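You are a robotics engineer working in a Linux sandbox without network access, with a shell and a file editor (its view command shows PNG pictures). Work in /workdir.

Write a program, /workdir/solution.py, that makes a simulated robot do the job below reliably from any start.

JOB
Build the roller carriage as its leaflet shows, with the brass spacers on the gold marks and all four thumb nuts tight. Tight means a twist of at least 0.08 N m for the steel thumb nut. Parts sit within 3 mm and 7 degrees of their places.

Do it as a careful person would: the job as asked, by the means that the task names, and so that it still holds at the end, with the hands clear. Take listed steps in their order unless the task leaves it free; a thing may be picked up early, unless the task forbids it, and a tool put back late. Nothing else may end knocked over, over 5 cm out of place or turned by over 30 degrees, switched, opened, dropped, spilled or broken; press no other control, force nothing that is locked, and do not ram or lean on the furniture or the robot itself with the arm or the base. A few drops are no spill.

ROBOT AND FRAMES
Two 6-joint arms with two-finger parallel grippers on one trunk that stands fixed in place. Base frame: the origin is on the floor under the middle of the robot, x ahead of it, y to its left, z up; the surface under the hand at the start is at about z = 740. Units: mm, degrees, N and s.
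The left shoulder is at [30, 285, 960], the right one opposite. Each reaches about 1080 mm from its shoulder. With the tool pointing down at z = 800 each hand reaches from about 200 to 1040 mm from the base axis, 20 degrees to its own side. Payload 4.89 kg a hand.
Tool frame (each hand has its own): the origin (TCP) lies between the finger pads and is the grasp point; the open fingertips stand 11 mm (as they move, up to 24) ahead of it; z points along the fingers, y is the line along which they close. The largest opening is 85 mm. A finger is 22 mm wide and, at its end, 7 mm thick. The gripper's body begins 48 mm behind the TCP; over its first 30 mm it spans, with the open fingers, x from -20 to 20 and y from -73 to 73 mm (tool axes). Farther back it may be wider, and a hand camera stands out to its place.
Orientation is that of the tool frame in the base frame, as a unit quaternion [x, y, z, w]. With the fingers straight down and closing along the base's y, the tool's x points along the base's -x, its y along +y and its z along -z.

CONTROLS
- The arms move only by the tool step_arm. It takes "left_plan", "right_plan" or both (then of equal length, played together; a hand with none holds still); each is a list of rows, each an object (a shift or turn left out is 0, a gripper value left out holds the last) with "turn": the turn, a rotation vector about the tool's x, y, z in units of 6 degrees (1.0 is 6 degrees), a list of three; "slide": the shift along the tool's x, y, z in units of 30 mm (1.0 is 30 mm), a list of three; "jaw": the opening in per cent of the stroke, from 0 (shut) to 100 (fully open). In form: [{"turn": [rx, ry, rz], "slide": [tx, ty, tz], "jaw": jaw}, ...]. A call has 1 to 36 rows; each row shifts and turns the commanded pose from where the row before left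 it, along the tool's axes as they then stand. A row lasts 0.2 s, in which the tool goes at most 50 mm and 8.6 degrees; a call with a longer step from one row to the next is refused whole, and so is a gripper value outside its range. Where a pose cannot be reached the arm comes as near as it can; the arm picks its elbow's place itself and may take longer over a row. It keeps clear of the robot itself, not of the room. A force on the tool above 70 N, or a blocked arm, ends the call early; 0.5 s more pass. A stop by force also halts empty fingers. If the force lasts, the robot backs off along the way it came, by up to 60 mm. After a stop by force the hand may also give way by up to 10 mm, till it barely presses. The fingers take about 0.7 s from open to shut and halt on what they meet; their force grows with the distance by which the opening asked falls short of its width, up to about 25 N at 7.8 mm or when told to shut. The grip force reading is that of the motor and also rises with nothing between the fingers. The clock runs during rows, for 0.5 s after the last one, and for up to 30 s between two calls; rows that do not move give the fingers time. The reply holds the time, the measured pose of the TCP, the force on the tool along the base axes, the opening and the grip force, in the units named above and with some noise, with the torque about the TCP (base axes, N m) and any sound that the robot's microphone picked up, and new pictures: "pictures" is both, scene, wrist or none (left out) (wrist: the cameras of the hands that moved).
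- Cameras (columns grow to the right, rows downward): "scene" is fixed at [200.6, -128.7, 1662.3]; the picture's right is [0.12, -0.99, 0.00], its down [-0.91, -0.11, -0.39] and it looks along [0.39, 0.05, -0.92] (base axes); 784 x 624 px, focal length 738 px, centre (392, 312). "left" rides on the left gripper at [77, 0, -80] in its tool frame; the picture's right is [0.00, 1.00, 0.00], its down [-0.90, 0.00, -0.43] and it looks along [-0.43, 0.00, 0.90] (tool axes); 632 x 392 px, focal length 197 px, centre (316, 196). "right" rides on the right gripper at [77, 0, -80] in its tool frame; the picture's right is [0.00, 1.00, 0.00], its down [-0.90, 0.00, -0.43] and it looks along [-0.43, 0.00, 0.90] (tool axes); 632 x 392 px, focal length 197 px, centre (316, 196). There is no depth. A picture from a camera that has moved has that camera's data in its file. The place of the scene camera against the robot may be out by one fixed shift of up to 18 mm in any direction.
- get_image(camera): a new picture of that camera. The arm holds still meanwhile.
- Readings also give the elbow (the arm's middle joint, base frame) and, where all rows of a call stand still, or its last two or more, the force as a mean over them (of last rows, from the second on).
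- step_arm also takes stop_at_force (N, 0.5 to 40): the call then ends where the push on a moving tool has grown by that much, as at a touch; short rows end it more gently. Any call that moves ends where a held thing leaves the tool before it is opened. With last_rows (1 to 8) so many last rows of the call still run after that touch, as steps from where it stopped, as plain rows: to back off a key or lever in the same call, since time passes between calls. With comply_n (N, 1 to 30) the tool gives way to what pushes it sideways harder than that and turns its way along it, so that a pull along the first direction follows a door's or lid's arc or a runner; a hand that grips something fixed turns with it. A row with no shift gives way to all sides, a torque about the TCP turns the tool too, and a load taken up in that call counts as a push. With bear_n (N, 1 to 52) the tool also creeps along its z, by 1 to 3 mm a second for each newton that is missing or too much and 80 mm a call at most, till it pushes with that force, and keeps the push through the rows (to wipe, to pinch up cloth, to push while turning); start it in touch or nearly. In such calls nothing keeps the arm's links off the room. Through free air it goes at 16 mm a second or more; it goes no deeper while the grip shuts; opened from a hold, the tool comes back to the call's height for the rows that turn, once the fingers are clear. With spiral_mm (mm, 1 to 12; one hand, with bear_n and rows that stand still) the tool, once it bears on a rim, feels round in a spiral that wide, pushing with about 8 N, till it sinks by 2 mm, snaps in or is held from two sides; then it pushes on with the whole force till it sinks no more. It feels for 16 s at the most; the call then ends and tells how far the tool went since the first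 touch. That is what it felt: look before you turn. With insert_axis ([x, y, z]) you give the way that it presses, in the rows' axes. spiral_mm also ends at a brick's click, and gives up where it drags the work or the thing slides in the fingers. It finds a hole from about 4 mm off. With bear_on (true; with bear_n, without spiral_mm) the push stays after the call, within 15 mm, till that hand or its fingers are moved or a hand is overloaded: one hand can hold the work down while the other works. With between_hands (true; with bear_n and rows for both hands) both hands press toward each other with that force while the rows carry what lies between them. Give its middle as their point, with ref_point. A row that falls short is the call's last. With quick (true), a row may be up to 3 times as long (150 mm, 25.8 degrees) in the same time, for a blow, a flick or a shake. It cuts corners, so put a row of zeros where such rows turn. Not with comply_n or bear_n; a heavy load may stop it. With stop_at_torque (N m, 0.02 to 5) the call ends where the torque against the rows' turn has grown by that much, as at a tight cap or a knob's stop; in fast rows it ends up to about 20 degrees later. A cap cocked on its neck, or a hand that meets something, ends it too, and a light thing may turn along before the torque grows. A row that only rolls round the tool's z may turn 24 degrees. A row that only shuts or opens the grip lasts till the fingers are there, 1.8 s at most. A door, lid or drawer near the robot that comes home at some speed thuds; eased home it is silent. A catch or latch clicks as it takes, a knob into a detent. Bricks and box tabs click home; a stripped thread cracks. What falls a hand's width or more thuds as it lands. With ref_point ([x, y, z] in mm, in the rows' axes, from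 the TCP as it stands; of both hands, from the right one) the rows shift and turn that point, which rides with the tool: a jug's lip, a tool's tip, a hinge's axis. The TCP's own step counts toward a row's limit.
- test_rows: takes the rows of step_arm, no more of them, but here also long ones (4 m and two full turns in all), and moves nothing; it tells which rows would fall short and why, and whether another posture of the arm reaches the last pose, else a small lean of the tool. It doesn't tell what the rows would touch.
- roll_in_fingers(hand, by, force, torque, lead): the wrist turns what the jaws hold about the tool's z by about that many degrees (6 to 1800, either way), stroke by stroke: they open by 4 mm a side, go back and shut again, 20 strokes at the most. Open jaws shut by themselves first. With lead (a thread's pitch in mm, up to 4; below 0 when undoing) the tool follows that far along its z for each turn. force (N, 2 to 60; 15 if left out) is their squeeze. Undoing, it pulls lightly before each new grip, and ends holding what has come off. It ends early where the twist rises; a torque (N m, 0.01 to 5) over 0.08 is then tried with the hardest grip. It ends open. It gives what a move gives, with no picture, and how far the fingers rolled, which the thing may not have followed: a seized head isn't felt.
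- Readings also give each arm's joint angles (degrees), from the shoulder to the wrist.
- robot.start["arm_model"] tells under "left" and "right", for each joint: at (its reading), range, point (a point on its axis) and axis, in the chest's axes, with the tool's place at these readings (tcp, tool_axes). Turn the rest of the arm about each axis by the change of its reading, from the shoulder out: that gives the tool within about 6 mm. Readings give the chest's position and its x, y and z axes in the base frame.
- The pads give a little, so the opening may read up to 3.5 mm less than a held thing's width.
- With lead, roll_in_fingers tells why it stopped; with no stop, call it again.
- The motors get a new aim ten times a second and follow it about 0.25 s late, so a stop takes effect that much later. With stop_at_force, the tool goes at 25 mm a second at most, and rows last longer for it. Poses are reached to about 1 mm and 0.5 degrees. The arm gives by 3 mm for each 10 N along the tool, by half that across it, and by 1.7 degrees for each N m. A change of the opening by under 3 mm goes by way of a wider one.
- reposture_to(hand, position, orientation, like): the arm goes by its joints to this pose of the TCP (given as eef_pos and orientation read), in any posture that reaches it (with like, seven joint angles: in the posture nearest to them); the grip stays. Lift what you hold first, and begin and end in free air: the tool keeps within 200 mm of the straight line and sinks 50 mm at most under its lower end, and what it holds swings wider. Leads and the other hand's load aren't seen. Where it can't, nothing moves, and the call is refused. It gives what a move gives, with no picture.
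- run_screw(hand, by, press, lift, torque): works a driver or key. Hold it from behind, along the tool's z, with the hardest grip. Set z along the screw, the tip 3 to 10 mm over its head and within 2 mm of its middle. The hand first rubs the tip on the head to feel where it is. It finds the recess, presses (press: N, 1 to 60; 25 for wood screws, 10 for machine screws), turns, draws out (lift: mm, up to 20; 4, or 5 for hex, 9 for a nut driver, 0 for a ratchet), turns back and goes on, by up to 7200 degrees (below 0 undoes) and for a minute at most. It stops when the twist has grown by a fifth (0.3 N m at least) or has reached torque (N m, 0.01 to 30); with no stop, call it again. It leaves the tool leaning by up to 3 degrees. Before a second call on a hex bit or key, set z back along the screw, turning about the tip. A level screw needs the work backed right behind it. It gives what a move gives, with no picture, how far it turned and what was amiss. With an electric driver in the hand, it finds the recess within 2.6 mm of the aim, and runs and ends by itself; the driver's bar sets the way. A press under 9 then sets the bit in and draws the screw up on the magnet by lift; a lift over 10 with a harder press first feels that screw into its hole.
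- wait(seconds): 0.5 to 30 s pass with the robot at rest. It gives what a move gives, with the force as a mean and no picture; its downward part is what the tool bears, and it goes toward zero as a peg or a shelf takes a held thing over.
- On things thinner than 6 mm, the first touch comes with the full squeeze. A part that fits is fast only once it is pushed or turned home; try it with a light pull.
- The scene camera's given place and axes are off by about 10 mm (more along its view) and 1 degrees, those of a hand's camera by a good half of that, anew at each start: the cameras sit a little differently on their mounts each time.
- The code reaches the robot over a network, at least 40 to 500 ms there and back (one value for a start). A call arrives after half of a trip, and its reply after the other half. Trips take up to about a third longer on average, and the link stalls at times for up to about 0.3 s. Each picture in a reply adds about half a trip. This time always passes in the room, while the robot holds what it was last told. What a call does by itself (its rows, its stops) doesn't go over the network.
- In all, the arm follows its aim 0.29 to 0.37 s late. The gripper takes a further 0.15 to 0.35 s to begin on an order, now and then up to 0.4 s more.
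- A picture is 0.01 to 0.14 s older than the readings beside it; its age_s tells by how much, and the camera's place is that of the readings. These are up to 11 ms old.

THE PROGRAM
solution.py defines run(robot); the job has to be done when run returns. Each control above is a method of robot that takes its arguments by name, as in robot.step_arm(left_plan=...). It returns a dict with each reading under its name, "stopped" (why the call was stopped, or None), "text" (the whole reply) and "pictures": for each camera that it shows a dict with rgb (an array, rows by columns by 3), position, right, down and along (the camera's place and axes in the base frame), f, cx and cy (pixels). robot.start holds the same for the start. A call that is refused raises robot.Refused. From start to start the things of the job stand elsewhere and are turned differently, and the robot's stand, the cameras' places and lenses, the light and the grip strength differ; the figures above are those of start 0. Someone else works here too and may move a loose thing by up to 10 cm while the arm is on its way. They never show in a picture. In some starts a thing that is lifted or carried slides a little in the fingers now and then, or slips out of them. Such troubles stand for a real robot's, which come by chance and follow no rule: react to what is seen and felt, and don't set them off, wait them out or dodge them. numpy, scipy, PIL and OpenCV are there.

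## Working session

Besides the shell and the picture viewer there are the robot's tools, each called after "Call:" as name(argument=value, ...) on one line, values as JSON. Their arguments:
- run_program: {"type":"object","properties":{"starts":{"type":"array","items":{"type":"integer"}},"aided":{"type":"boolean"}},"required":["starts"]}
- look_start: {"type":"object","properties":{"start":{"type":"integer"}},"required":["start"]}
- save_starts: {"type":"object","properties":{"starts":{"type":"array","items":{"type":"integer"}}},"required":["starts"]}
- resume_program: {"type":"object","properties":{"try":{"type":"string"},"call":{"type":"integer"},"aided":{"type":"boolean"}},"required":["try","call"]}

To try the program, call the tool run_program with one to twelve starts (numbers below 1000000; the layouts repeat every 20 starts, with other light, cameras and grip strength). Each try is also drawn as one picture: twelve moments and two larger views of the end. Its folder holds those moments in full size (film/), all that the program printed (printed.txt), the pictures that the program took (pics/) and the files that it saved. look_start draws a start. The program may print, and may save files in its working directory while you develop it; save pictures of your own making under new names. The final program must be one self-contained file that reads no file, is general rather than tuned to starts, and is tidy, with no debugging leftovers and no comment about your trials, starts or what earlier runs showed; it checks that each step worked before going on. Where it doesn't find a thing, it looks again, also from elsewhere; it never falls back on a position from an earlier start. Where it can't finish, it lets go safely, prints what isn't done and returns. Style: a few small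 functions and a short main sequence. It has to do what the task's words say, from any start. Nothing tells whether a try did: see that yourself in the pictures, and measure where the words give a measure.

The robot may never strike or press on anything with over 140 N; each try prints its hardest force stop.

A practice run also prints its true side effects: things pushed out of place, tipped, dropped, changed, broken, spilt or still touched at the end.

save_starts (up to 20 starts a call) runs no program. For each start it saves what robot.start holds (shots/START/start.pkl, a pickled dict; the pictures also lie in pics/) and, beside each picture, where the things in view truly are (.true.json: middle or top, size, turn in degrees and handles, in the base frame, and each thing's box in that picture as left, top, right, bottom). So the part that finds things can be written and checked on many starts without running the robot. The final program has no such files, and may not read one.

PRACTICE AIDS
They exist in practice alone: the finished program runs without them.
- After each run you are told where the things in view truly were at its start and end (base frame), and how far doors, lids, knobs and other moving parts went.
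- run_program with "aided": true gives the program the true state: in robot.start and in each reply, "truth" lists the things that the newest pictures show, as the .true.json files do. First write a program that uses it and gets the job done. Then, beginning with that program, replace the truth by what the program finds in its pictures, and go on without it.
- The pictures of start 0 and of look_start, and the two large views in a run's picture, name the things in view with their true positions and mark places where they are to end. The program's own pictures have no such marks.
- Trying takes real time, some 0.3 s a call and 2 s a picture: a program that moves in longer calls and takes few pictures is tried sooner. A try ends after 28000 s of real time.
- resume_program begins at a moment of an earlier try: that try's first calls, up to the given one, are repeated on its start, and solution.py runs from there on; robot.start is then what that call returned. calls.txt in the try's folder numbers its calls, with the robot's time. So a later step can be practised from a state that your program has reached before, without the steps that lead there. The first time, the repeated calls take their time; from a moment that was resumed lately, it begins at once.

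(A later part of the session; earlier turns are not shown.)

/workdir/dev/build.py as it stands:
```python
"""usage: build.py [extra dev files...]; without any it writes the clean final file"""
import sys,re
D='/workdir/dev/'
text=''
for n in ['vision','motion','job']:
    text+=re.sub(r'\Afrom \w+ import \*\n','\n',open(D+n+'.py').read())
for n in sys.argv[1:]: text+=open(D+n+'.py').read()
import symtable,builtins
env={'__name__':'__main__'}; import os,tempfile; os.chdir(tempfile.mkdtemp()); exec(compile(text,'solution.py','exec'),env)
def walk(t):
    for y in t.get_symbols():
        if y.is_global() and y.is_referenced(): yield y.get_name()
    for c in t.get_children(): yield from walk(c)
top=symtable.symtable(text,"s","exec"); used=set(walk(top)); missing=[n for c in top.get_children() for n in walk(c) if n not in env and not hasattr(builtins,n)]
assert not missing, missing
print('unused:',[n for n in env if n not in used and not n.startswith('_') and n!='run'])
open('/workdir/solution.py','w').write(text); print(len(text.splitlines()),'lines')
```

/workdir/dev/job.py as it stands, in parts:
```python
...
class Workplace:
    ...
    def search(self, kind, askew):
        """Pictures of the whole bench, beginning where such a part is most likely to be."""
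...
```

```bash
cd /workdir
python3 dev/build.py && cp solution.py dev/final_v1.py && python3 -m pyflakes solution.py 2>&1 | head; awk 'length>120' solution.py | wc -l; grep -n -i "truth\|open(\|pickle\|debug\|start [0-9]\|run [0-9]\|TODO" solution.py; grep -n "print(" solution.py; sed -n 1,22p solution.py; grep -n -B3 -A2 "^# ----" solution.py | sed -n 18,36p
```

```text
unused: ['ROUND', 'Step']
1094 lines
python3.13: No module named pyflakes
0
925:        print(f"Putting a fallen {kind.name} right.")
1072:            print(f"Trying again: {trouble}.")
1090:        print(f"Stopped: {reason}. Not done: {', '.join(step.kind.name for step in steps)}.")
"""Builds the roller carriage: spacers, rollers and bars go on the plate's studs, then four thumb nuts are tightened.

One hand works at a time, guided by its own camera, which it first calibrates on the plate. Each part is found on the
bench, measured once more in the fingers, and lowered till it is felt on its seat. A part that gets away is sought,
stood up if need be, and taken anew. Lengths are in mm, angles in degrees.
"""
from contextlib import suppress
from dataclasses import dataclass, replace

import cv2
import numpy as np
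from scipy import ndimage
from scipy.linalg import eigvalsh
from scipy.optimize import least_squares
from scipy.spatial.transform import Rotation

# ---------------------------------------------------------------- the kit

NOMINAL_BENCH_Z = 740.0
PLATE_HALF = np.array([58.0, 62.0])
PLATE_THICKNESS = 10.0
STUDS = np.array([[-34.0, -40.0], [-34.0, 40.0], [34.0, -40.0], [34.0, 40.0]])  # plain pair, then gold pair
448:# ---------------------------------------------------------------- moving
449-
450-FINGERTIP = np.array([0.0, 0.0, 24.0])  # from the TCP, in the tool's axes
--
609-        self.travel(pose(self.base + (280, 0), CLEAR_Z, 0))
610-
611-
612:# ---------------------------------------------------------------- finding things
613-
614-TRAVEL = STUD_TOP + 12  # height of the fingertips over the bench on the way
--
782-        return max(known, key=lambda part: part.support)
783-
784-
785:# ---------------------------------------------------------------- taking parts from the bench
786-
787-def grip_pose(work, hand, view, part):
--
927-    raise Trouble(f"the {kind.name} doesn't stand up")
```

Call:
run_program(starts=[200,201,202,203,204,205,206,207,208,209])

```text
start 200: the program ran to its end; ended at 996 s after 486 calls; force stops 0; side effects: none; picture: runs/027_start200/film.png
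truly, at the start (base frame, mm): black carriage plate middle [487.0, 5.0, 770.0], turned 64.0 degrees; round spacer middle [577.0, -165.0, 746.0], turned -1.0 degrees; white guide roller middle [401.0, -81.0, 746.0], turned 119.0 degrees; round spacer middle [429.0, -122.0, 746.0], turned -29.0 degrees; white guide roller middle [493.0, 203.0, 746.0], turned 46.0 degrees; brass spacer middle [660.0, -130.0, 746.0], turned -65.0 degrees; white guide roller middle [448.0, -169.0, 746.0], turned -48.0 degrees; brass spacer middle [682.0, -76.0, 746.0], turned -21.0 degrees; white guide roller middle [731.0, -139.0, 746.0], turned 89.0 degrees; orange bridge bar middle [542.0, -99.0, 744.0], turned 141.0 degrees; orange bridge bar middle [633.0, -266.0, 744.0], turned -22.0 degrees; steel thumb nut middle [759.0, -48.0, 747.0], turned -65.0 degrees; steel thumb nut middle [609.0, 37.0, 747.0], turned -168.0 degrees; steel thumb nut middle [565.0, 74.0, 747.0], turned -83.0 degrees; steel thumb nut middle [512.0, -206.0, 747.0], turned -30.0 degrees; roller carriage leaflet middle [780.0, 191.0, 873.0], turned -41.0 degrees
truly, at the end (base frame, mm): black carriage plate middle [486.0, 5.0, 770.0], turned 65.0 degrees; round spacer middle [507.0, -42.0, 756.0], turned -57.0 degrees; white guide roller middle [465.0, 53.0, 768.0], turned 143.0 degrees; white guide roller middle [537.0, 19.0, 768.0], turned 50.0 degrees; brass spacer middle [537.0, 19.0, 756.0], turned 1.0 degrees; white guide roller middle [508.0, -42.0, 768.0], turned 114.0 degrees; brass spacer middle [464.0, 53.0, 756.0], turned 63.0 degrees; white guide roller middle [435.0, -8.0, 768.0], turned -137.0 degrees; orange bridge bar middle [472.0, -25.0, 778.0], turned 64.0 degrees; orange bridge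 bar middle [501.0, 36.0, 778.0], turned -116.0 degrees; steel thumb nut middle [465.0, 53.0, 790.0], turned -31.0 degrees; steel thumb nut middle [508.0, -42.0, 790.0], turned 128.0 degrees; steel thumb nut middle [435.0, -8.0, 790.0], turned 31.0 degrees; steel thumb nut middle [537.0, 19.0, 790.0], turned 4.0 degrees
truly, parts that move: flat spares box inner wall turns from 90 (shut) to 0 (open) degrees: 0 at the start, 0 to 0 on the way, 0 at the end; flat spares box left front ear turns from 90 (shut) to 0 (open) degrees: -0 at the start, -0 to -0 on the way, -0 at the end
Trying again: the part has slipped out of the fingers.

start 201: the program ran to its end; ended at 962 s after 508 calls; force stops 0; side effects: none; picture: runs/027_start201/film.png
truly, at the start (base frame, mm): black carriage plate middle [610.0, 7.0, 770.0], turned -60.0 degrees; round spacer middle [520.0, -185.0, 746.0], turned -1.0 degrees; white guide roller middle [410.0, -164.0, 746.0], turned 90.0 degrees; round spacer middle [451.0, 83.0, 746.0], turned -25.0 degrees; white guide roller middle [310.0, -46.0, 746.0], turned 16.0 degrees; brass spacer middle [502.0, 57.0, 746.0], turned 93.0 degrees; white guide roller middle [579.0, -277.0, 746.0], turned -74.0 degrees; brass spacer middle [677.0, -105.0, 746.0], turned 164.0 degrees; white guide roller middle [518.0, -80.0, 746.0], turned -117.0 degrees; orange bridge bar middle [363.0, 35.0, 744.0], turned -133.0 degrees; orange bridge bar middle [728.0, -113.0, 744.0], turned 138.0 degrees; steel thumb nut middle [281.0, -1.0, 747.0], turned -110.0 degrees; steel thumb nut middle [532.0, 127.0, 747.0], turned 119.0 degrees; steel thumb nut middle [550.0, -144.0, 747.0], turned 121.0 degrees; steel thumb nut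 middle [788.0, -158.0, 747.0], turned 61.0 degrees; flat spares box right front ear middle [689.0, -399.0, 741.0], turned to -0.0 degrees (shut 90.0, open 0.0)
truly, at the end (base frame, mm): black carriage plate middle [609.0, 8.0, 770.0], turned -59.0 degrees; round spacer middle [626.0, 58.0, 756.0], turned -1.0 degrees; white guide roller middle [557.0, 17.0, 768.0], turned -130.0 degrees; round spacer middle [557.0, 17.0, 756.0], turned 46.0 degrees; white guide roller middle [626.0, 57.0, 768.0], turned -24.0 degrees; brass spacer middle [661.0, -1.0, 756.0], turned 61.0 degrees; white guide roller middle [591.0, -41.0, 768.0], turned -154.0 degrees; brass spacer middle [591.0, -42.0, 756.0], turned 120.0 degrees; white guide roller middle [660.0, -1.0, 768.0], turned -127.0 degrees; orange bridge bar middle [626.0, -22.0, 778.0], turned 120.0 degrees; orange bridge bar middle [592.0, 37.0, 778.0], turned 120.0 degrees; steel thumb nut middle [660.0, -1.0, 790.0], turned 2.0 degrees; steel thumb nut middle [591.0, -42.0, 790.0], turned 9.0 degrees; steel thumb nut middle [557.0, 17.0, 790.0], turned -148.0 degrees; steel thumb nut middle [626.0, 58.0, 790.0], turned 62.0 degrees
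truly, parts that move: flat spares box right front ear turns from 90 (shut) to 0 (open) degrees: -0 at the start, -0 to -0 on the way, -0 at the end; flat spares box inner wall turns from 90 (shut) to 0 (open) degrees: 0 at the start, 0 to 0 on the way, 0 at the end; flat spares box left front ear turns from 90 (shut) to 0 (open) degrees: -0 at the start, -0 to -0 on the way, -0 at the end
Trying again: the part has slipped out of the fingers.
Putting a fallen thumb nut right.

start 202: the program ran to its end; ended at 1028 s after 489 calls; force stops 0; side effects: none; picture: runs/027_start202/film.png
truly, at the start (base frame, mm): black carriage plate middle [630.0, 73.0, 770.0], turned -142.0 degrees; round spacer middle [517.0, -57.0, 746.0], turned 43.0 degrees; white guide roller middle [721.0, 129.0, 746.0], turned 125.0 degrees; round spacer middle [494.0, 89.0, 746.0], turned -109.0 degrees; white guide roller middle [659.0, -120.0, 746.0], turned -84.0 degrees; brass spacer middle [711.0, -35.0, 746.0], turned 125.0 degrees; white guide roller middle [537.0, -106.0, 746.0], turned 54.0 degrees; brass spacer middle [752.0, -156.0, 746.0], turned 46.0 degrees; white guide roller middle [823.0, -76.0, 746.0], turned -39.0 degrees; orange bridge bar middle [558.0, 145.0, 744.0], turned 132.0 degrees; orange bridge bar middle [774.0, 34.0, 744.0], turned -180.0 degrees; steel thumb nut middle [494.0, 169.0, 747.0], turned -114.0 degrees; steel thumb nut middle [740.0, 205.0, 747.0], turned -17.0 degrees; steel thumb nut middle [538.0, -25.0, 747.0], turned -5.0 degrees; steel thumb nut middle [685.0, 167.0, 747.0], turned 66.0 degrees; flat spares box right front ear middle [795.0, -293.0, 741.0], turned to -0.0 degrees (shut 90.0, open 0.0)
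truly, at the end (base frame, mm): black carriage plate middle [629.0, 74.0, 770.0], turned -143.0 degrees; white guide roller middle [626.0, 21.0, 768.0], turned 33.0 degrees; white guide roller middle [681.0, 63.0, 768.0], turned -76.0 degrees; white guide roller middle [578.0, 85.0, 768.0], turned 151.0 degrees; white guide roller middle [632.0, 127.0, 768.0], turned 8.0 degrees; orange bridge bar middle [657.0, 94.0, 778.0], turned -143.0 degrees; orange bridge bar middle [602.0, 54.0, 778.0], turned -142.0 degrees; steel thumb nut middle [681.0, 63.0, 790.0], turned -127.0 degrees; steel thumb nut middle [626.0, 22.0, 790.0], turned -47.0 degrees; steel thumb nut middle [632.0, 126.0, 790.0], turned -6.0 degrees; steel thumb nut middle [578.0, 85.0, 790.0], turned 136.0 degrees
truly, parts that move: flat spares box right front ear turns from 90 (shut) to 0 (open) degrees: -0 at the start, -0 to -0 on the way, -0 at the end; flat spares box inner wall turns from 90 (shut) to 0 (open) degrees: 0 at the start, 0 to 0 on the way, 0 at the end
Trying again: the brass spacer isn't as it was seen before.

start 203: the program ran to its end; ended at 907 s after 461 calls; force stops 0; side effects: none; picture: runs/027_start203/film.png
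truly, at the start (base frame, mm): black carriage plate middle [564.0, 65.0, 770.0], turned -53.0 degrees; round spacer middle [488.0, 304.0, 746.0], turned -146.0 degrees; white guide roller middle [310.0, 39.0, 746.0], turned 135.0 degrees; round spacer middle [490.0, -51.0, 746.0], turned 38.0 degrees; white guide roller middle [451.0, 130.0, 746.0], turned 142.0 degrees; brass spacer middle [642.0, 154.0, 746.0], turned -4.0 degrees; white guide roller middle [618.0, -106.0, 746.0], turned 110.0 degrees; brass spacer middle [635.0, -15.0, 746.0], turned -120.0 degrees; white guide roller middle [703.0, 85.0, 746.0], turned -101.0 degrees; orange bridge bar middle [426.0, -1.0, 744.0], turned -56.0 degrees; orange bridge bar middle [498.0, -141.0, 744.0], turned -60.0 degrees; steel thumb nut middle [348.0, 66.0, 747.0], turned -20.0 degrees; steel thumb nut middle [521.0, 231.0, 747.0], turned -110.0 degrees; steel thumb nut middle [674.0, -45.0, 747.0], turned -7.0 degrees; steel thumb nut middle [542.0, -198.0, 747.0], turned 168.0 degrees; flat spares box inner wall middle [685.0, -190.0, 741.0], turned to 0.0 degrees (shut 90.0, open 0.0)
truly, at the end (base frame, mm): black carriage plate middle [564.0, 66.0, 770.0], turned -53.0 degrees; round spacer middle [511.0, 69.0, 756.0], turned -78.0 degrees; white guide roller middle [552.0, 15.0, 768.0], turned 22.0 degrees; round spacer middle [575.0, 117.0, 756.0], turned 35.0 degrees; white guide roller middle [575.0, 118.0, 768.0], turned 130.0 degrees; brass spacer middle [616.0, 63.0, 756.0], turned 8.0 degrees; white guide roller middle [511.0, 69.0, 768.0], turned -153.0 degrees; brass spacer middle [552.0, 15.0, 756.0], turned 127.0 degrees; white guide roller middle [616.0, 63.0, 768.0], turned -103.0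 degrees; orange bridge bar middle [584.0, 39.0, 778.0], turned -53.0 degrees; orange bridge bar middle [543.0, 93.0, 778.0], turned -53.0 degrees; steel thumb nut middle [552.0, 15.0, 790.0], turned -132.0 degrees; steel thumb nut middle [616.0, 63.0, 790.0], turned -123.0 degrees; steel thumb nut middle [575.0, 117.0, 790.0], turned 1.0 degrees; steel thumb nut middle [511.0, 69.0, 790.0], turned -73.0 degrees
truly, parts that move: flat spares box inner wall turns from 90 (shut) to 0 (open) degrees: 0 at the start, 0 to 0 on the way, 0 at the end

start 204: the program ran to its end; ended at 951 s after 482 calls; force stops 0; side effects: none; picture: runs/027_start204/film.png
truly, at the start (base frame, mm): black carriage plate middle [690.0, -38.0, 770.0], turned 146.0 degrees; round spacer middle [487.0, 61.0, 746.0], turned 60.0 degrees; white guide roller middle [535.0, -127.0, 746.0], turned -14.0 degrees; round spacer middle [720.0, -184.0, 746.0], turned -67.0 degrees; white guide roller middle [393.0, 39.0, 746.0], turned -92.0 degrees; brass spacer middle [666.0, -259.0, 746.0], turned -151.0 degrees; white guide roller middle [616.0, -213.0, 746.0], turned -140.0 degrees; brass spacer middle [428.0, -67.0, 746.0], turned 44.0 degrees; white guide roller middle [596.0, 66.0, 746.0], turned 68.0 degrees; orange bridge bar middle [478.0, 137.0, 744.0], turned 161.0 degrees; orange bridge bar middle [893.0, -117.0, 744.0], turned 134.0 degrees; steel thumb nut middle [468.0, -6.0, 747.0], turned 9.0 degrees; steel thumb nut middle [583.0, 240.0, 747.0], turned 110.0 degrees; steel thumb nut middle [625.0, 122.0, 747.0], turned -102.0 degrees; steel thumb nut middle [513.0, 21.0, 747.0], turned 13.0 degrees; flat spares box right front ear middle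 [725.0, -364.0, 741.0], turned to -0.0 degrees (shut 90.0, open 0.0)
truly, at the end (base frame, mm): black carriage plate middle [689.0, -38.0, 770.0], turned 146.0 degrees; round spacer middle [695.0, -90.0, 756.0], turned -15.0 degrees; white guide roller middle [695.0, -90.0, 768.0], turned -79.0 degrees; round spacer middle [740.0, -24.0, 756.0], turned -31.0 degrees; white guide roller middle [684.0, 15.0, 768.0], turned -86.0 degrees; brass spacer middle [684.0, 15.0, 756.0], turned -34.0 degrees; white guide roller middle [639.0, -52.0, 768.0], turned -14.0 degrees; brass spacer middle [639.0, -52.0, 756.0], turned 147.0 degrees; white guide roller middle [740.0, -24.0, 768.0], turned 84.0 degrees; orange bridge bar middle [661.0, -19.0, 778.0], turned 145.0 degrees; orange bridge bar middle [718.0, -57.0, 778.0], turned 146.0 degrees; steel thumb nut middle [695.0, -90.0, 790.0], turned -78.0 degrees; steel thumb nut middle [639.0, -52.0, 790.0], turned -155.0 degrees; steel thumb nut middle [684.0, 14.0, 790.0], turned -85.0 degrees; steel thumb nut middle [740.0, -24.0, 790.0], turned 18.0 degrees
truly, parts that move: flat spares box right front ear turns from 90 (shut) to 0 (open) degrees: -0 at the start, -0 to -0 on the way, -0 at the end; flat spares box left front ear turns from 90 (shut) to 0 (open) degrees: -0 at the start, -0 to -0 on the way, -0 at the end; flat spares box inner wall turns from 90 (shut) to 0 (open) degrees: 0 at the start, 0 to 0 on the way, 0 at the end

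start 205: the program ran to its end; ended at 1177 s after 560 calls; force stops 0; side effects: none; picture: runs/027_start205/film.png
truly, at the start (base frame, mm): black carriage plate middle [755.0, -6.0, 770.0], turned 80.0 degrees; round spacer middle [478.0, 10.0, 746.0], turned 33.0 degrees; white guide roller middle [584.0, 86.0, 746.0], turned 78.0 degrees; round spacer middle [389.0, -16.0, 746.0], turned 25.0 degrees; white guide roller middle [487.0, 108.0, 746.0], turned -130.0 degrees; brass spacer middle [622.0, -242.0, 746.0], turned 84.0 degrees; white guide roller middle [556.0, -54.0, 746.0], turned -142.0 degrees; brass spacer middle [541.0, 30.0, 746.0], turned 108.0 degrees; white guide roller middle [676.0, -107.0, 746.0], turned 162.0 degrees; orange bridge bar middle [555.0, -141.0, 744.0], turned 27.0 degrees; orange bridge bar middle [723.0, -211.0, 744.0], turned -72.0 degrees; steel thumb nut middle [631.0, 207.0, 747.0], turned 93.0 degrees; steel thumb nut middle [615.0, 292.0, 747.0], turned 17.0 degrees; steel thumb nut middle [707.0, 122.0, 747.0], turned -74.0 degrees; steel thumb nut middle [911.0, -143.0, 747.0], turned -109.0 degrees; roller carriage leaflet middle [903.0, 189.0, 873.0], turned -50.0 degrees
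truly, at the end (base frame, mm): black carriage plate middle [754.0, -6.0, 770.0], turned 80.0 degrees; white guide roller middle [720.0, 34.0, 768.0], turned 147.0 degrees; white guide roller middle [787.0, -47.0, 768.0], turned 171.0 degrees; white guide roller middle [799.0, 21.0, 768.0], turned 179.0 degrees; white guide roller middle [709.0, -33.0, 768.0], turned 34.0 degrees; orange bridge bar middle [749.0, -40.0, 778.0], turned -100.0 degrees; orange bridge bar middle [760.0, 28.0, 778.0], turned -100.0 degrees; steel thumb nut middle [720.0, 34.0, 790.0], turned 127.0 degrees; steel thumb nut middle [799.0, 20.0, 790.0], turned 35.0 degrees; steel thumb nut middle [709.0, -33.0, 790.0], turned 146.0 degrees; steel thumb nut middle [788.0, -47.0, 790.0], turned -138.0 degrees
truly, parts that move: flat spares box right front ear turns from 90 (shut) to 0 (open) degrees: -0 at the start, -0 to -0 on the way, -0 at the end; flat spares box inner wall turns from 90 (shut) to 0 (open) degrees: 0 at the start, 0 to 0 on the way, 0 at the end; flat spares box left front ear turns from 90 (shut) to 0 (open) degrees: -0 at the start, -0 to -0 on the way, -0 at the end
Trying again: the round spacer isn't as it was seen before.
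Trying again: the part has slipped out of the fingers.
Trying again: the thumb nut has slipped.

start 206: the program ran to its end; ended at 887 s after 460 calls; force stops 0; side effects: none; picture: runs/027_start206/film.png
truly, at the start (base frame, mm): black carriage plate middle [632.0, -19.0, 770.0], turned -27.0 degrees; round spacer middle [362.0, 90.0, 746.0], turned 77.0 degrees; white guide roller middle [493.0, 43.0, 746.0], turned 106.0 degrees; round spacer middle [551.0, -94.0, 746.0], turned 20.0 degrees; white guide roller middle [473.0, 136.0, 746.0], turned 48.0 degrees; brass spacer middle [595.0, -228.0, 746.0], turned -98.0 degrees; white guide roller middle [645.0, -269.0, 746.0], turned 166.0 degrees; brass spacer middle [575.0, 91.0, 746.0], turned -40.0 degrees; white guide roller middle [700.0, -182.0, 746.0], turned 138.0 degrees; orange bridge bar middle [317.0, -46.0, 744.0], turned -126.0 degrees; orange bridge bar middle [489.0, -215.0, 744.0], turned -163.0 degrees; steel thumb nut middle [836.0, -117.0, 747.0], turned -118.0 degrees; steel thumb nut middle [387.0, -139.0, 747.0], turned -16.0 degrees; steel thumb nut middle [535.0, -172.0, 747.0], turned -35.0 degrees; steel thumb nut middle [489.0, -120.0, 747.0], turned 160.0 degrees; flat spares box right front ear middle [689.0, -399.0, 741.0], turned to -0.0 degrees (shut 90.0, open 0.0)
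truly, at the end (base frame, mm): black carriage plate middle [631.0, -19.0, 770.0], turned -27.0 degrees; round spacer middle [619.0, 33.0, 756.0], turned 60.0 degrees; white guide roller middle [679.0, 1.0, 768.0], turned 118.0 degrees; round spacer middle [582.0, -39.0, 756.0], turned 142.0 degrees; white guide roller middle [619.0, 32.0, 768.0], turned 61.0 degrees; brass spacer middle [643.0, -70.0, 756.0], turned -88.0 degrees; white guide roller middle [583.0, -39.0, 768.0], turned -12.0 degrees; brass spacer middle [679.0, 1.0, 756.0], turned -29.0 degrees; white guide roller middle [643.0, -70.0, 768.0], turned 92.0 degrees; orange bridge bar middle [600.0, -3.0, 778.0], turned 153.0 degrees; orange bridge bar middle [661.0, -34.0, 778.0], turned 153.0 degrees; steel thumb nut middle [619.0, 32.0, 790.0], turned -74.0 degrees; steel thumb nut middle [582.0, -39.0, 790.0], turned 147.0 degrees; steel thumb nut middle [643.0, -70.0, 790.0], turned -95.0 degrees; steel thumb nut middle [679.0, 1.0, 790.0], turned -164.0 degrees
truly, parts that move: flat spares box right front ear turns from 90 (shut) to 0 (open) degrees: -0 at the start, -0 to -0 on the way, -0 at the end; flat spares box inner wall turns from 90 (shut) to 0 (open) degrees: 0 at the start, 0 to 0 on the way, 0 at the end

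start 207: the program ran to its end; ended at 1094 s after 462 calls; force stops 0; side effects: none; picture: runs/027_start207/film.png
truly, at the start (base frame, mm): black carriage plate middle [628.0, 17.0, 770.0], turned -35.0 degrees; round spacer middle [582.0, 210.0, 746.0], turned 82.0 degrees; white guide roller middle [519.0, -80.0, 746.0], turned -76.0 degrees; round spacer middle [487.0, -119.0, 746.0], turned -146.0 degrees; white guide roller middle [377.0, -83.0, 746.0], turned -44.0 degrees; brass spacer middle [467.0, -59.0, 746.0], turned 129.0 degrees; white guide roller middle [532.0, -147.0, 746.0], turned -48.0 degrees; brass spacer middle [808.0, -194.0, 746.0], turned 19.0 degrees; white guide roller middle [742.0, -68.0, 746.0], turned -14.0 degrees; orange bridge bar middle [405.0, 18.0, 744.0], turned 98.0 degrees; orange bridge bar middle [700.0, -284.0, 744.0], turned -63.0 degrees; steel thumb nut middle [738.0, -150.0, 747.0], turned -113.0 degrees; steel thumb nut middle [537.0, 130.0, 747.0], turned -52.0 degrees; steel thumb nut middle [797.0, -20.0, 747.0], turned -124.0 degrees; steel thumb nut middle [677.0, 158.0, 747.0], turned 89.0 degrees; roller carriage leaflet middle [873.0, 164.0, 873.0], turned -42.0 degrees
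truly, at the end (base frame, mm): black carriage plate middle [627.0, 18.0, 770.0], turned -35.0 degrees; round spacer middle [577.0, 4.0, 756.0], turned 177.0 degrees; white guide roller middle [678.0, 31.0, 768.0], turned -61.0 degrees; round spacer middle [623.0, 70.0, 756.0], turned -132.0 degrees; white guide roller middle [632.0, -34.0, 768.0], turned -129.0 degrees; brass spacer middle [632.0, -34.0, 756.0], turned 26.0 degrees; white guide roller middle [623.0, 70.0, 768.0], turned -23.0 degrees; brass spacer middle [678.0, 31.0, 756.0], turned 85.0 degrees; white guide roller middle [577.0, 5.0, 768.0], turned 100.0 degrees; orange bridge bar middle [655.0, -1.0, 778.0], turned 145.0 degrees; orange bridge bar middle [599.0, 37.0, 778.0], turned -35.0 degrees; steel thumb nut middle [632.0, -34.0, 790.0], turned -169.0 degrees; steel thumb nut middle [623.0, 70.0, 790.0], turned -49.0 degrees; steel thumb nut middle [678.0, 31.0, 790.0], turned -100.0 degrees; steel thumb nut middle [577.0, 5.0, 790.0], turned -166.0 degrees
truly, parts that move: flat spares box inner wall turns from 90 (shut) to 0 (open) degrees: 0 at the start, 0 to 0 on the way, 0 at the end

start 208: the program ran to its end; ended at 1053 s after 521 calls; force stops 0; side effects: none; picture: runs/027_start208/film.png
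truly, at the start (base frame, mm): black carriage plate middle [565.0, 145.0, 770.0], turned 43.0 degrees; round spacer middle [712.0, 123.0, 746.0], turned -40.0 degrees; white guide roller middle [396.0, 222.0, 746.0], turned 167.0 degrees; round spacer middle [700.0, 168.0, 746.0], turned 163.0 degrees; white guide roller middle [617.0, 306.0, 746.0], turned -28.0 degrees; brass spacer middle [526.0, 369.0, 746.0], turned 85.0 degrees; white guide roller middle [827.0, 129.0, 746.0], turned 106.0 degrees; brass spacer middle [582.0, 393.0, 746.0], turned -164.0 degrees; white guide roller middle [651.0, 259.0, 746.0], turned -35.0 degrees; orange bridge bar middle [390.0, 92.0, 744.0], turned 11.0 degrees; orange bridge bar middle [572.0, -3.0, 744.0], turned -54.0 degrees; steel thumb nut middle [702.0, 31.0, 747.0], turned -153.0 degrees; steel thumb nut middle [547.0, 293.0, 747.0], turned -127.0 degrees; steel thumb nut middle [458.0, 248.0, 747.0], turned 63.0 degrees; steel thumb nut middle [611.0, -114.0, 747.0], turned -13.0 degrees; flat spares box inner wall middle [756.0, -119.0, 741.0], turned to 0.0 degrees (shut 90.0, open 0.0)
truly, at the end (base frame, mm): black carriage plate middle [564.0, 147.0, 770.0], turned 43.0 degrees; white guide roller middle [567.0, 94.0, 768.0], turned 60.0 degrees; white guide roller middle [616.0, 141.0, 768.0], turned -65.0 degrees; white guide roller middle [562.0, 199.0, 768.0], turned -179.0 degrees; brass spacer middle [562.0, 199.0, 756.0], turned -77.0 degrees; white guide roller middle [512.0, 153.0, 768.0], turned -154.0 degrees; orange bridge bar middle [589.0, 170.0, 778.0], turned 43.0 degrees; orange bridge bar middle [539.0, 124.0, 778.0], turned 43.0 degrees; steel thumb nut middle [567.0, 94.0, 790.0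], turned 120.0 degrees; steel thumb nut middle [562.0, 199.0, 790.0], turned -144.0 degrees; steel thumb nut middle [617.0, 141.0, 790.0], turned 49.0 degrees; steel thumb nut middle [512.0, 152.0, 790.0], turned 89.0 degrees
truly, parts that move: flat spares box inner wall turns from 90 (shut) to 0 (open) degrees: 0 at the start, 0 to 0 on the way, 0 at the end
Trying again: the part has slipped out of the fingers.

start 209: the program ran to its end; ended at 1222 s after 508 calls; force stops 0; side effects: none; picture: runs/027_start209/film.png
truly, at the start (base frame, mm): black carriage plate middle [670.0, -39.0, 770.0], turned -8.0 degrees; round spacer middle [554.0, -83.0, 746.0], turned 68.0 degrees; white guide roller middle [430.0, -138.0, 746.0], turned 45.0 degrees; round spacer middle [517.0, -51.0, 746.0], turned 171.0 degrees; white guide roller middle [555.0, 42.0, 746.0], turned 163.0 degrees; brass spacer middle [582.0, -199.0, 746.0], turned -170.0 degrees; white guide roller middle [523.0, -183.0, 746.0], turned -161.0 degrees; brass spacer middle [593.0, -128.0, 746.0], turned 31.0 degrees; white guide roller middle [484.0, 64.0, 746.0], turned -44.0 degrees; orange bridge bar middle [513.0, 168.0, 744.0], turned -90.0 degrees; orange bridge bar middle [671.0, -268.0, 744.0], turned -15.0 degrees; steel thumb nut middle [588.0, 85.0, 747.0], turned 113.0 degrees; steel thumb nut middle [429.0, 118.0, 747.0], turned 6.0 degrees; steel thumb nut middle [834.0, -66.0, 747.0], turned 121.0 degrees; steel thumb nut middle [693.0, -178.0, 747.0], turned 64.0 degrees; roller carriage leaflet middle [819.0, 236.0, 873.0], turned -32.0 degrees
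truly, at the end (base frame, mm): black carriage plate middle [669.0, -39.0, 770.0], turned -8.0 degrees; white guide roller middle [641.0, 5.0, 768.0], turned 94.0 degrees; white guide roller middle [697.0, -83.0, 768.0], turned 115.0 degrees; white guide roller middle [630.0, -74.0, 768.0], turned 81.0 degrees; white guide roller middle [708.0, -4.0, 768.0], turned -102.0 degrees; orange bridge bar middle [702.0, -44.0, 778.0], turned -8.0 degrees; orange bridge bar middle [635.0, -34.0, 778.0], turned -8.0 degrees; steel thumb nut middle [646.0, 40.0, 747.0], turned -169.0 degrees; steel thumb nut middle [629.0, -74.0, 790.0], turned -142.0 degrees; steel thumb nut middle [834.0, -66.0, 747.0], turned 121.0 degrees; steel thumb nut middle [693.0, -178.0, 747.0], turned 64.0 degrees
truly, parts that move: flat spares box right front ear turns from 90 (shut) to 0 (open) degrees: -0 at the start, -0 to -0 on the way, -0 at the end; flat spares box inner wall turns from 90 (shut) to 0 (open) degrees: 0 at the start, 0 to 0 on the way, 0 at the end
Trying again: the brass spacer isn't as it was seen before.
Trying again: the thumb nut doesn't get tight.
Trying again: the thumb nut doesn't get tight.
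Trying again: the thumb nut doesn't get tight.
Stopped: 3 tries with the thumb nut were in vain. Not done: thumb nut, thumb nut, thumb nut.
```

```bash
cd /workdir
ls runs/027_start209/pics | grep png | tail -22 | tr '\n' ' '; awk '{d=$2-p; p=$2; printf "%s:%.1f%s ", $1, d, ($4=="step_arm"?"":"R")}' runs/027_start209/calls.txt | tr ' ' '\n' | sed -n 285,335p | tr '\n' ' '
```

```text
182_right.png 186_right.png 193_right.png 201_right.png 205_right.png 212_right.png 220_right.png 223_right.png 231_right.png 241_right.png 244_right.png 252_right.png 259_right.png 262_right.png 270_right.png 279_right.png 326_right.png 329_right.png 337_right.png 353_right.png 426_right.png 498_right.png 285:1.6 286:2.5 287:1.6 288:1.7 289:2.1 290:1.1R 291:1.0 292:1.8 293:1.7 294:1.4 295:1.4 296:1.5 297:1.4 298:1.5 299:1.3 300:10.3 301:1.7 302:1.2 303:1.1 304:1.1 305:1.1R 306:1.0 307:1.7 308:2.2 309:1.1 310:1.9 311:1.4 312:3.5 313:1.5 314:3.5 315:1.4 316:3.5 317:1.5 318:3.4 319:1.5 320:3.5 321:1.5 322:3.5 323:1.5 324:3.5 325:1.5 326:3.6 327:1.4 328:3.6 329:1.5 330:3.5 331:1.4 332:3.5 333:1.7 334:3.4 335:1.5 
```

```bash
cd /workdir && awk '{d=$2-p; p=$2; printf "%s:%.1f%s ", $1, d, ($4=="step_arm"?"":"R")}' runs/027_start209/calls.txt | tr ' ' '\n' | sed -n 346,392p | tr '\n' ' '; python3 - <<'E'
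import cv2,numpy as np
ims=[cv2.imread(f'runs/027_start209/pics/{n}_right.png')[40:320,130:500] for n in (326,329,337,353)]
cv2.imwrite('v/a.png',cv2.resize(np.vstack([np.hstack(ims[:2]),np.hstack(ims[2:])]),None,fx=1.5,fy=1.5,interpolation=cv2.INTER_CUBIC))
E
```

```text
346:1.8 347:1.7 348:8.9 349:1.5 350:1.8 351:1.7 352:9.7 353:1.4 354:1.9 355:1.7 356:10.5 357:1.4 358:1.9 359:1.4 360:9.7 361:1.7 362:1.9 363:1.6 364:10.5 365:1.5 366:1.9 367:1.6 368:8.1 369:1.5 370:1.5 371:1.0 372:5.1 373:1.1R 374:1.1 375:1.6 376:2.2 377:1.1 378:1.9 379:1.4 380:3.5 381:1.5 382:3.5 383:1.4 384:3.5 385:1.5 386:3.5 387:1.5 388:3.4 389:1.5 390:3.5 391:1.4 392:3.5 
```

View /workdir/v/a.png

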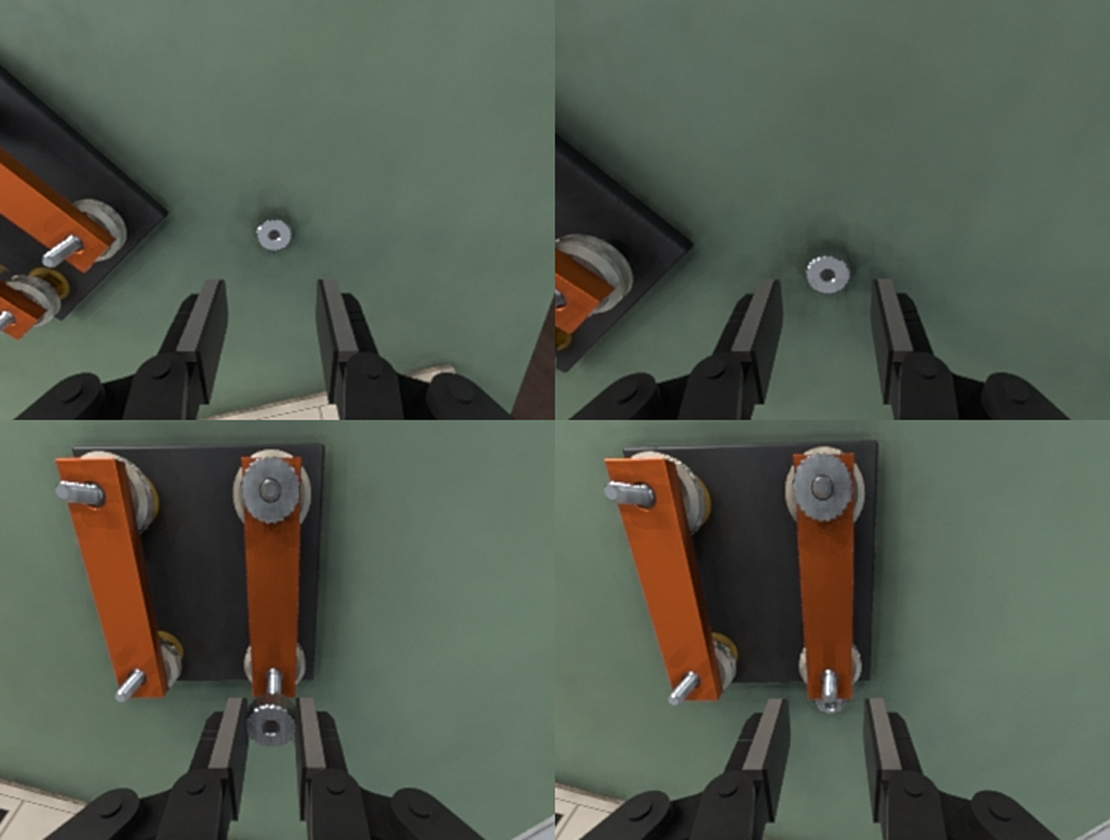

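```bash
cd /workdir && cat > solution.py <<'E'
import numpy as np
def show(tag, r):
    print(tag, r['right_eef_pos'], r['right_orientation'], r['right_gripper_width'], r['right_finger_force'], r['right_wrist_force'], r['stopped'], [l for l in r['text'].split('\n') if 'first touch' in l])
    print('   ', [(t['name'][-5:], t['centre'], t.get('yaw'), t.get('tilt')) for t in r.get('truth') or [] if ('nut' in t['name'] and t['centre'][2] > 760) or 'plate' in t['name']])
def run(robot):
    show('start', robot.start)
    show('look', robot.step_arm(right_plan=[{}], pictures='wrist'))
    show('spiral', robot.step_arm(right_plan=[{}], bear_n=6, spiral_mm=3, insert_axis=[0, 0, 1], pictures='wrist'))
    show('look', robot.step_arm(right_plan=[{}], pictures='wrist'))
E
```

```text
(no output)
```

Call:
resume_program(try="027_start209", call=299, aided=true)

```text
start 209: the program ran to its end; ended at 616 s after 3 calls; force stops 0; side effects: rc nut0 is still touched; picture: runs/028_start209/film.png
truly, at the start (base frame, mm): black carriage plate middle [670.0, -39.0, 770.0], turned -8.0 degrees; round spacer middle [554.0, -83.0, 746.0], turned 68.0 degrees; white guide roller middle [430.0, -138.0, 746.0], turned 45.0 degrees; round spacer middle [517.0, -51.0, 746.0], turned 171.0 degrees; white guide roller middle [555.0, 42.0, 746.0], turned 163.0 degrees; brass spacer middle [582.0, -199.0, 746.0], turned -170.0 degrees; white guide roller middle [523.0, -183.0, 746.0], turned -161.0 degrees; brass spacer middle [593.0, -128.0, 746.0], turned 31.0 degrees; white guide roller middle [484.0, 64.0, 746.0], turned -44.0 degrees; orange bridge bar middle [513.0, 168.0, 744.0], turned -90.0 degrees; orange bridge bar middle [671.0, -268.0,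 744.0], turned -15.0 degrees; steel thumb nut middle [588.0, 85.0, 747.0], turned 113.0 degrees; steel thumb nut middle [429.0, 118.0, 747.0], turned 6.0 degrees; steel thumb nut middle [834.0, -66.0, 747.0], turned 121.0 degrees; steel thumb nut middle [693.0, -178.0, 747.0], turned 64.0 degrees; roller carriage leaflet middle [819.0, 236.0, 873.0], turned -32.0 degrees
truly, at the end (base frame, mm): black carriage plate middle [669.0, -40.0, 770.0], turned -7.0 degrees; white guide roller middle [641.0, 4.0, 768.0], turned 94.0 degrees; white guide roller middle [698.0, -84.0, 768.0], turned 115.0 degrees; white guide roller middle [630.0, -75.0, 768.0], turned 82.0 degrees; white guide roller middle [708.0, -5.0, 768.0], turned -102.0 degrees; orange bridge bar middle [703.0, -44.0, 778.0], turned -8.0 degrees; orange bridge bar middle [635.0, -35.0, 778.0], turned -8.0 degrees; steel thumb nut middle [642.0, 17.0, 790.0], turned 157.0 degrees; steel thumb nut middle [630.0, -75.0, 790.0], turned -141.0 degrees; steel thumb nut middle [834.0, -66.0, 747.0], turned 121.0 degrees; roller carriage leaflet middle [819.0, 236.0, 873.0], turned -32.0 degrees; flat spares box inner wall middle [756.0, -261.0, 741.0], turned to 0.0 degrees (shut 90.0, open 0.0); flat spares box wall top middle [774.0, -279.0, 741.0], turned to -0.0 degrees (shut 90.0, open 0.0); flat spares box left front ear middle [859.0, -230.0, 741.0], turned to -0.0 degrees (shut 90.0, open 0.0); flat spares box front wall middle [793.0, -298.0, 741.0], turned to -0.0 degrees (shut 90.0, open 0.0); pulley middle [933.0, -184.0, 749.0], turned 135.0 degrees
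truly, parts that move: flat spares box right front ear turns from 90 (shut) to 0 (open) degrees: -0 at the start, -0 to -0 on the way, -0 at the end; flat spares box inner wall turns from 90 (shut) to 0 (open) degrees: 0 at the start, 0 to 0 on the way, 0 at the end; flat spares box wall top turns from 90 (shut) to 0 (open) degrees: -0 at the start, -0 to -0 on the way, -0 at the end; flat spares box left front ear turns from 90 (shut) to 0 (open) degrees: -0 at the start, -0 to -0 on the way, -0 at the end; flat spares box front wall turns from 90 (shut) to 0 (open) degrees: -0 at the start, -0 to -0 on the way, -0 at the end
start [642.3, 9.9, 832.5] [-0.657, 0.754, 0.001, 0.001] 19.2 36.0 [0.8, -0.7, 0.4] stopped in row 3 (right hand): the force on the tool changed by as much as was asked; the commanded pose now lies on the row's line, as far along as the tool got []
    [('plate', [670.0, -39.0, 770.0], -8.0, 0), ('b nut', [642.0, 11.0, 808.0], 157.0, 3), ('b nut', [630.0, -74.0, 790.0], -142.0, 0)]
look [642.3, 9.9, 832.5] [-0.657, 0.754, 0.001, 0.001] 19.2 35.3 [0.1, 0.6, 0.7] None []
    [('plate', [670.0, -39.0, 770.0], -8.0, 0), ('b nut', [642.0, 11.0, 808.0], 157.0, 3), ('b nut', [630.0, -74.0, 790.0], -142.0, 0)]
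spiral [641.9, 16.3, 814.7] [-0.657, 0.754, 0.001, 0.0] 19.2 35.9 [-0.5, -0.2, 1.5] stopped in row 1 (right hand): it sank and bears again, or is held from two sides; the commanded pose is now the measured one ['the right tool went since the first touch: [-0.7, 6.5, -17.8]']
    [('plate', [669.0, -40.0, 770.0], -7.0, 0), ('b nut', [642.0, 17.0, 790.0], 157.0, 4), ('b nut', [630.0, -75.0, 790.0], -141.0, 0)]
look [641.9, 16.4, 814.7] [-0.657, 0.754, 0.002, 0.001] 19.2 35.8 [-0.2, -0.4, 1.4] None []
    [('plate', [669.0, -40.0, 770.0], -7.0, 0), ('b nut', [642.0, 17.0, 790.0], 157.0, 4), ('b nut', [630.0, -75.0, 790.0], -141.0, 0)]
```

```bash
cd /workdir && cp solution.py dev/x_probe.py && cp dev/final_v1.py solution.py; ls runs | tail -2
```

```text
027_start209
028_start209
```

```bash
cd /workdir && python3 - <<'E'
import re,glob,numpy as np,collections
D=collections.defaultdict(list); S=collections.defaultdict(list)
for f in sorted(glob.glob('runs/02[1-6]_*/log.txt')):
    if '021_start20' in f or '022_start35' in f: continue
    inside=False
    for l in open(f):
        m=re.search(r' at \[([^\]]*)\].* w ([\d.]+)',l)
        if m: z=float(m[1].split()[2])
        if '< pick ' in l: z0=z
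        if '> slide_on' in l: inside=True; k=l.split('@')[0].split()[-1]; first=True
        if '< slide_on True' in l: S[k].append(z-z0-{'spacer':10,'roller':22,'bar':34,'nut':49}[k])
        if '< slide_on' in l or '! slide' in l: inside=False
        if inside and 'stop_at_force' in l and 'changed by' in l:
            if z-z0-60>-7: D[k].append(round(z-z0-60,1))
for k in D: print(k,sorted(D[k]))
for k in S: a=np.sort(S[k]).round(1); print('seat',k,len(a),a[:4],np.median(a),a[-5:])
E
```

```text
nut [-6.0, -2.7, -2.5, -2.5, -2.4, -2.3, -2.2, -2.1, -2.1, -2.1, -2.0, -2.0, -2.0, -1.9, -1.8, -1.8, -1.8, -1.6, -1.6, -1.5, -1.5, -1.5, -1.5, -1.5, -1.4, -1.4, -1.4, -1.1, -1.1, -1.0, -0.7]
spacer [-0.7, 2.5, 2.5, 2.7, 2.7, 2.8, 3.0, 5.7, 6.4, 6.4, 6.4, 6.5, 6.5, 6.5, 6.6]
bar [4.9, 5.0, 5.0, 5.2]
seat spacer 183 [-1.4 -1.4 -1.3 -1.2] 0.0 [0.3 0.3 0.4 0.4 3.6]
seat roller 180 [-0.4 -0.3 -0.3 -0.3] 0.0 [0.4 0.4 0.4 0.6 2.5]
seat bar 90 [-0.5 -0.4 -0.4 -0.3] 0.0 [0.3 0.3 0.3 0.3 4.4]
seat nut 180 [-2.1 -1.5 -1.2 -1.1] 0.1 [0.6 0.6 0.6 0.7 3.1]
```

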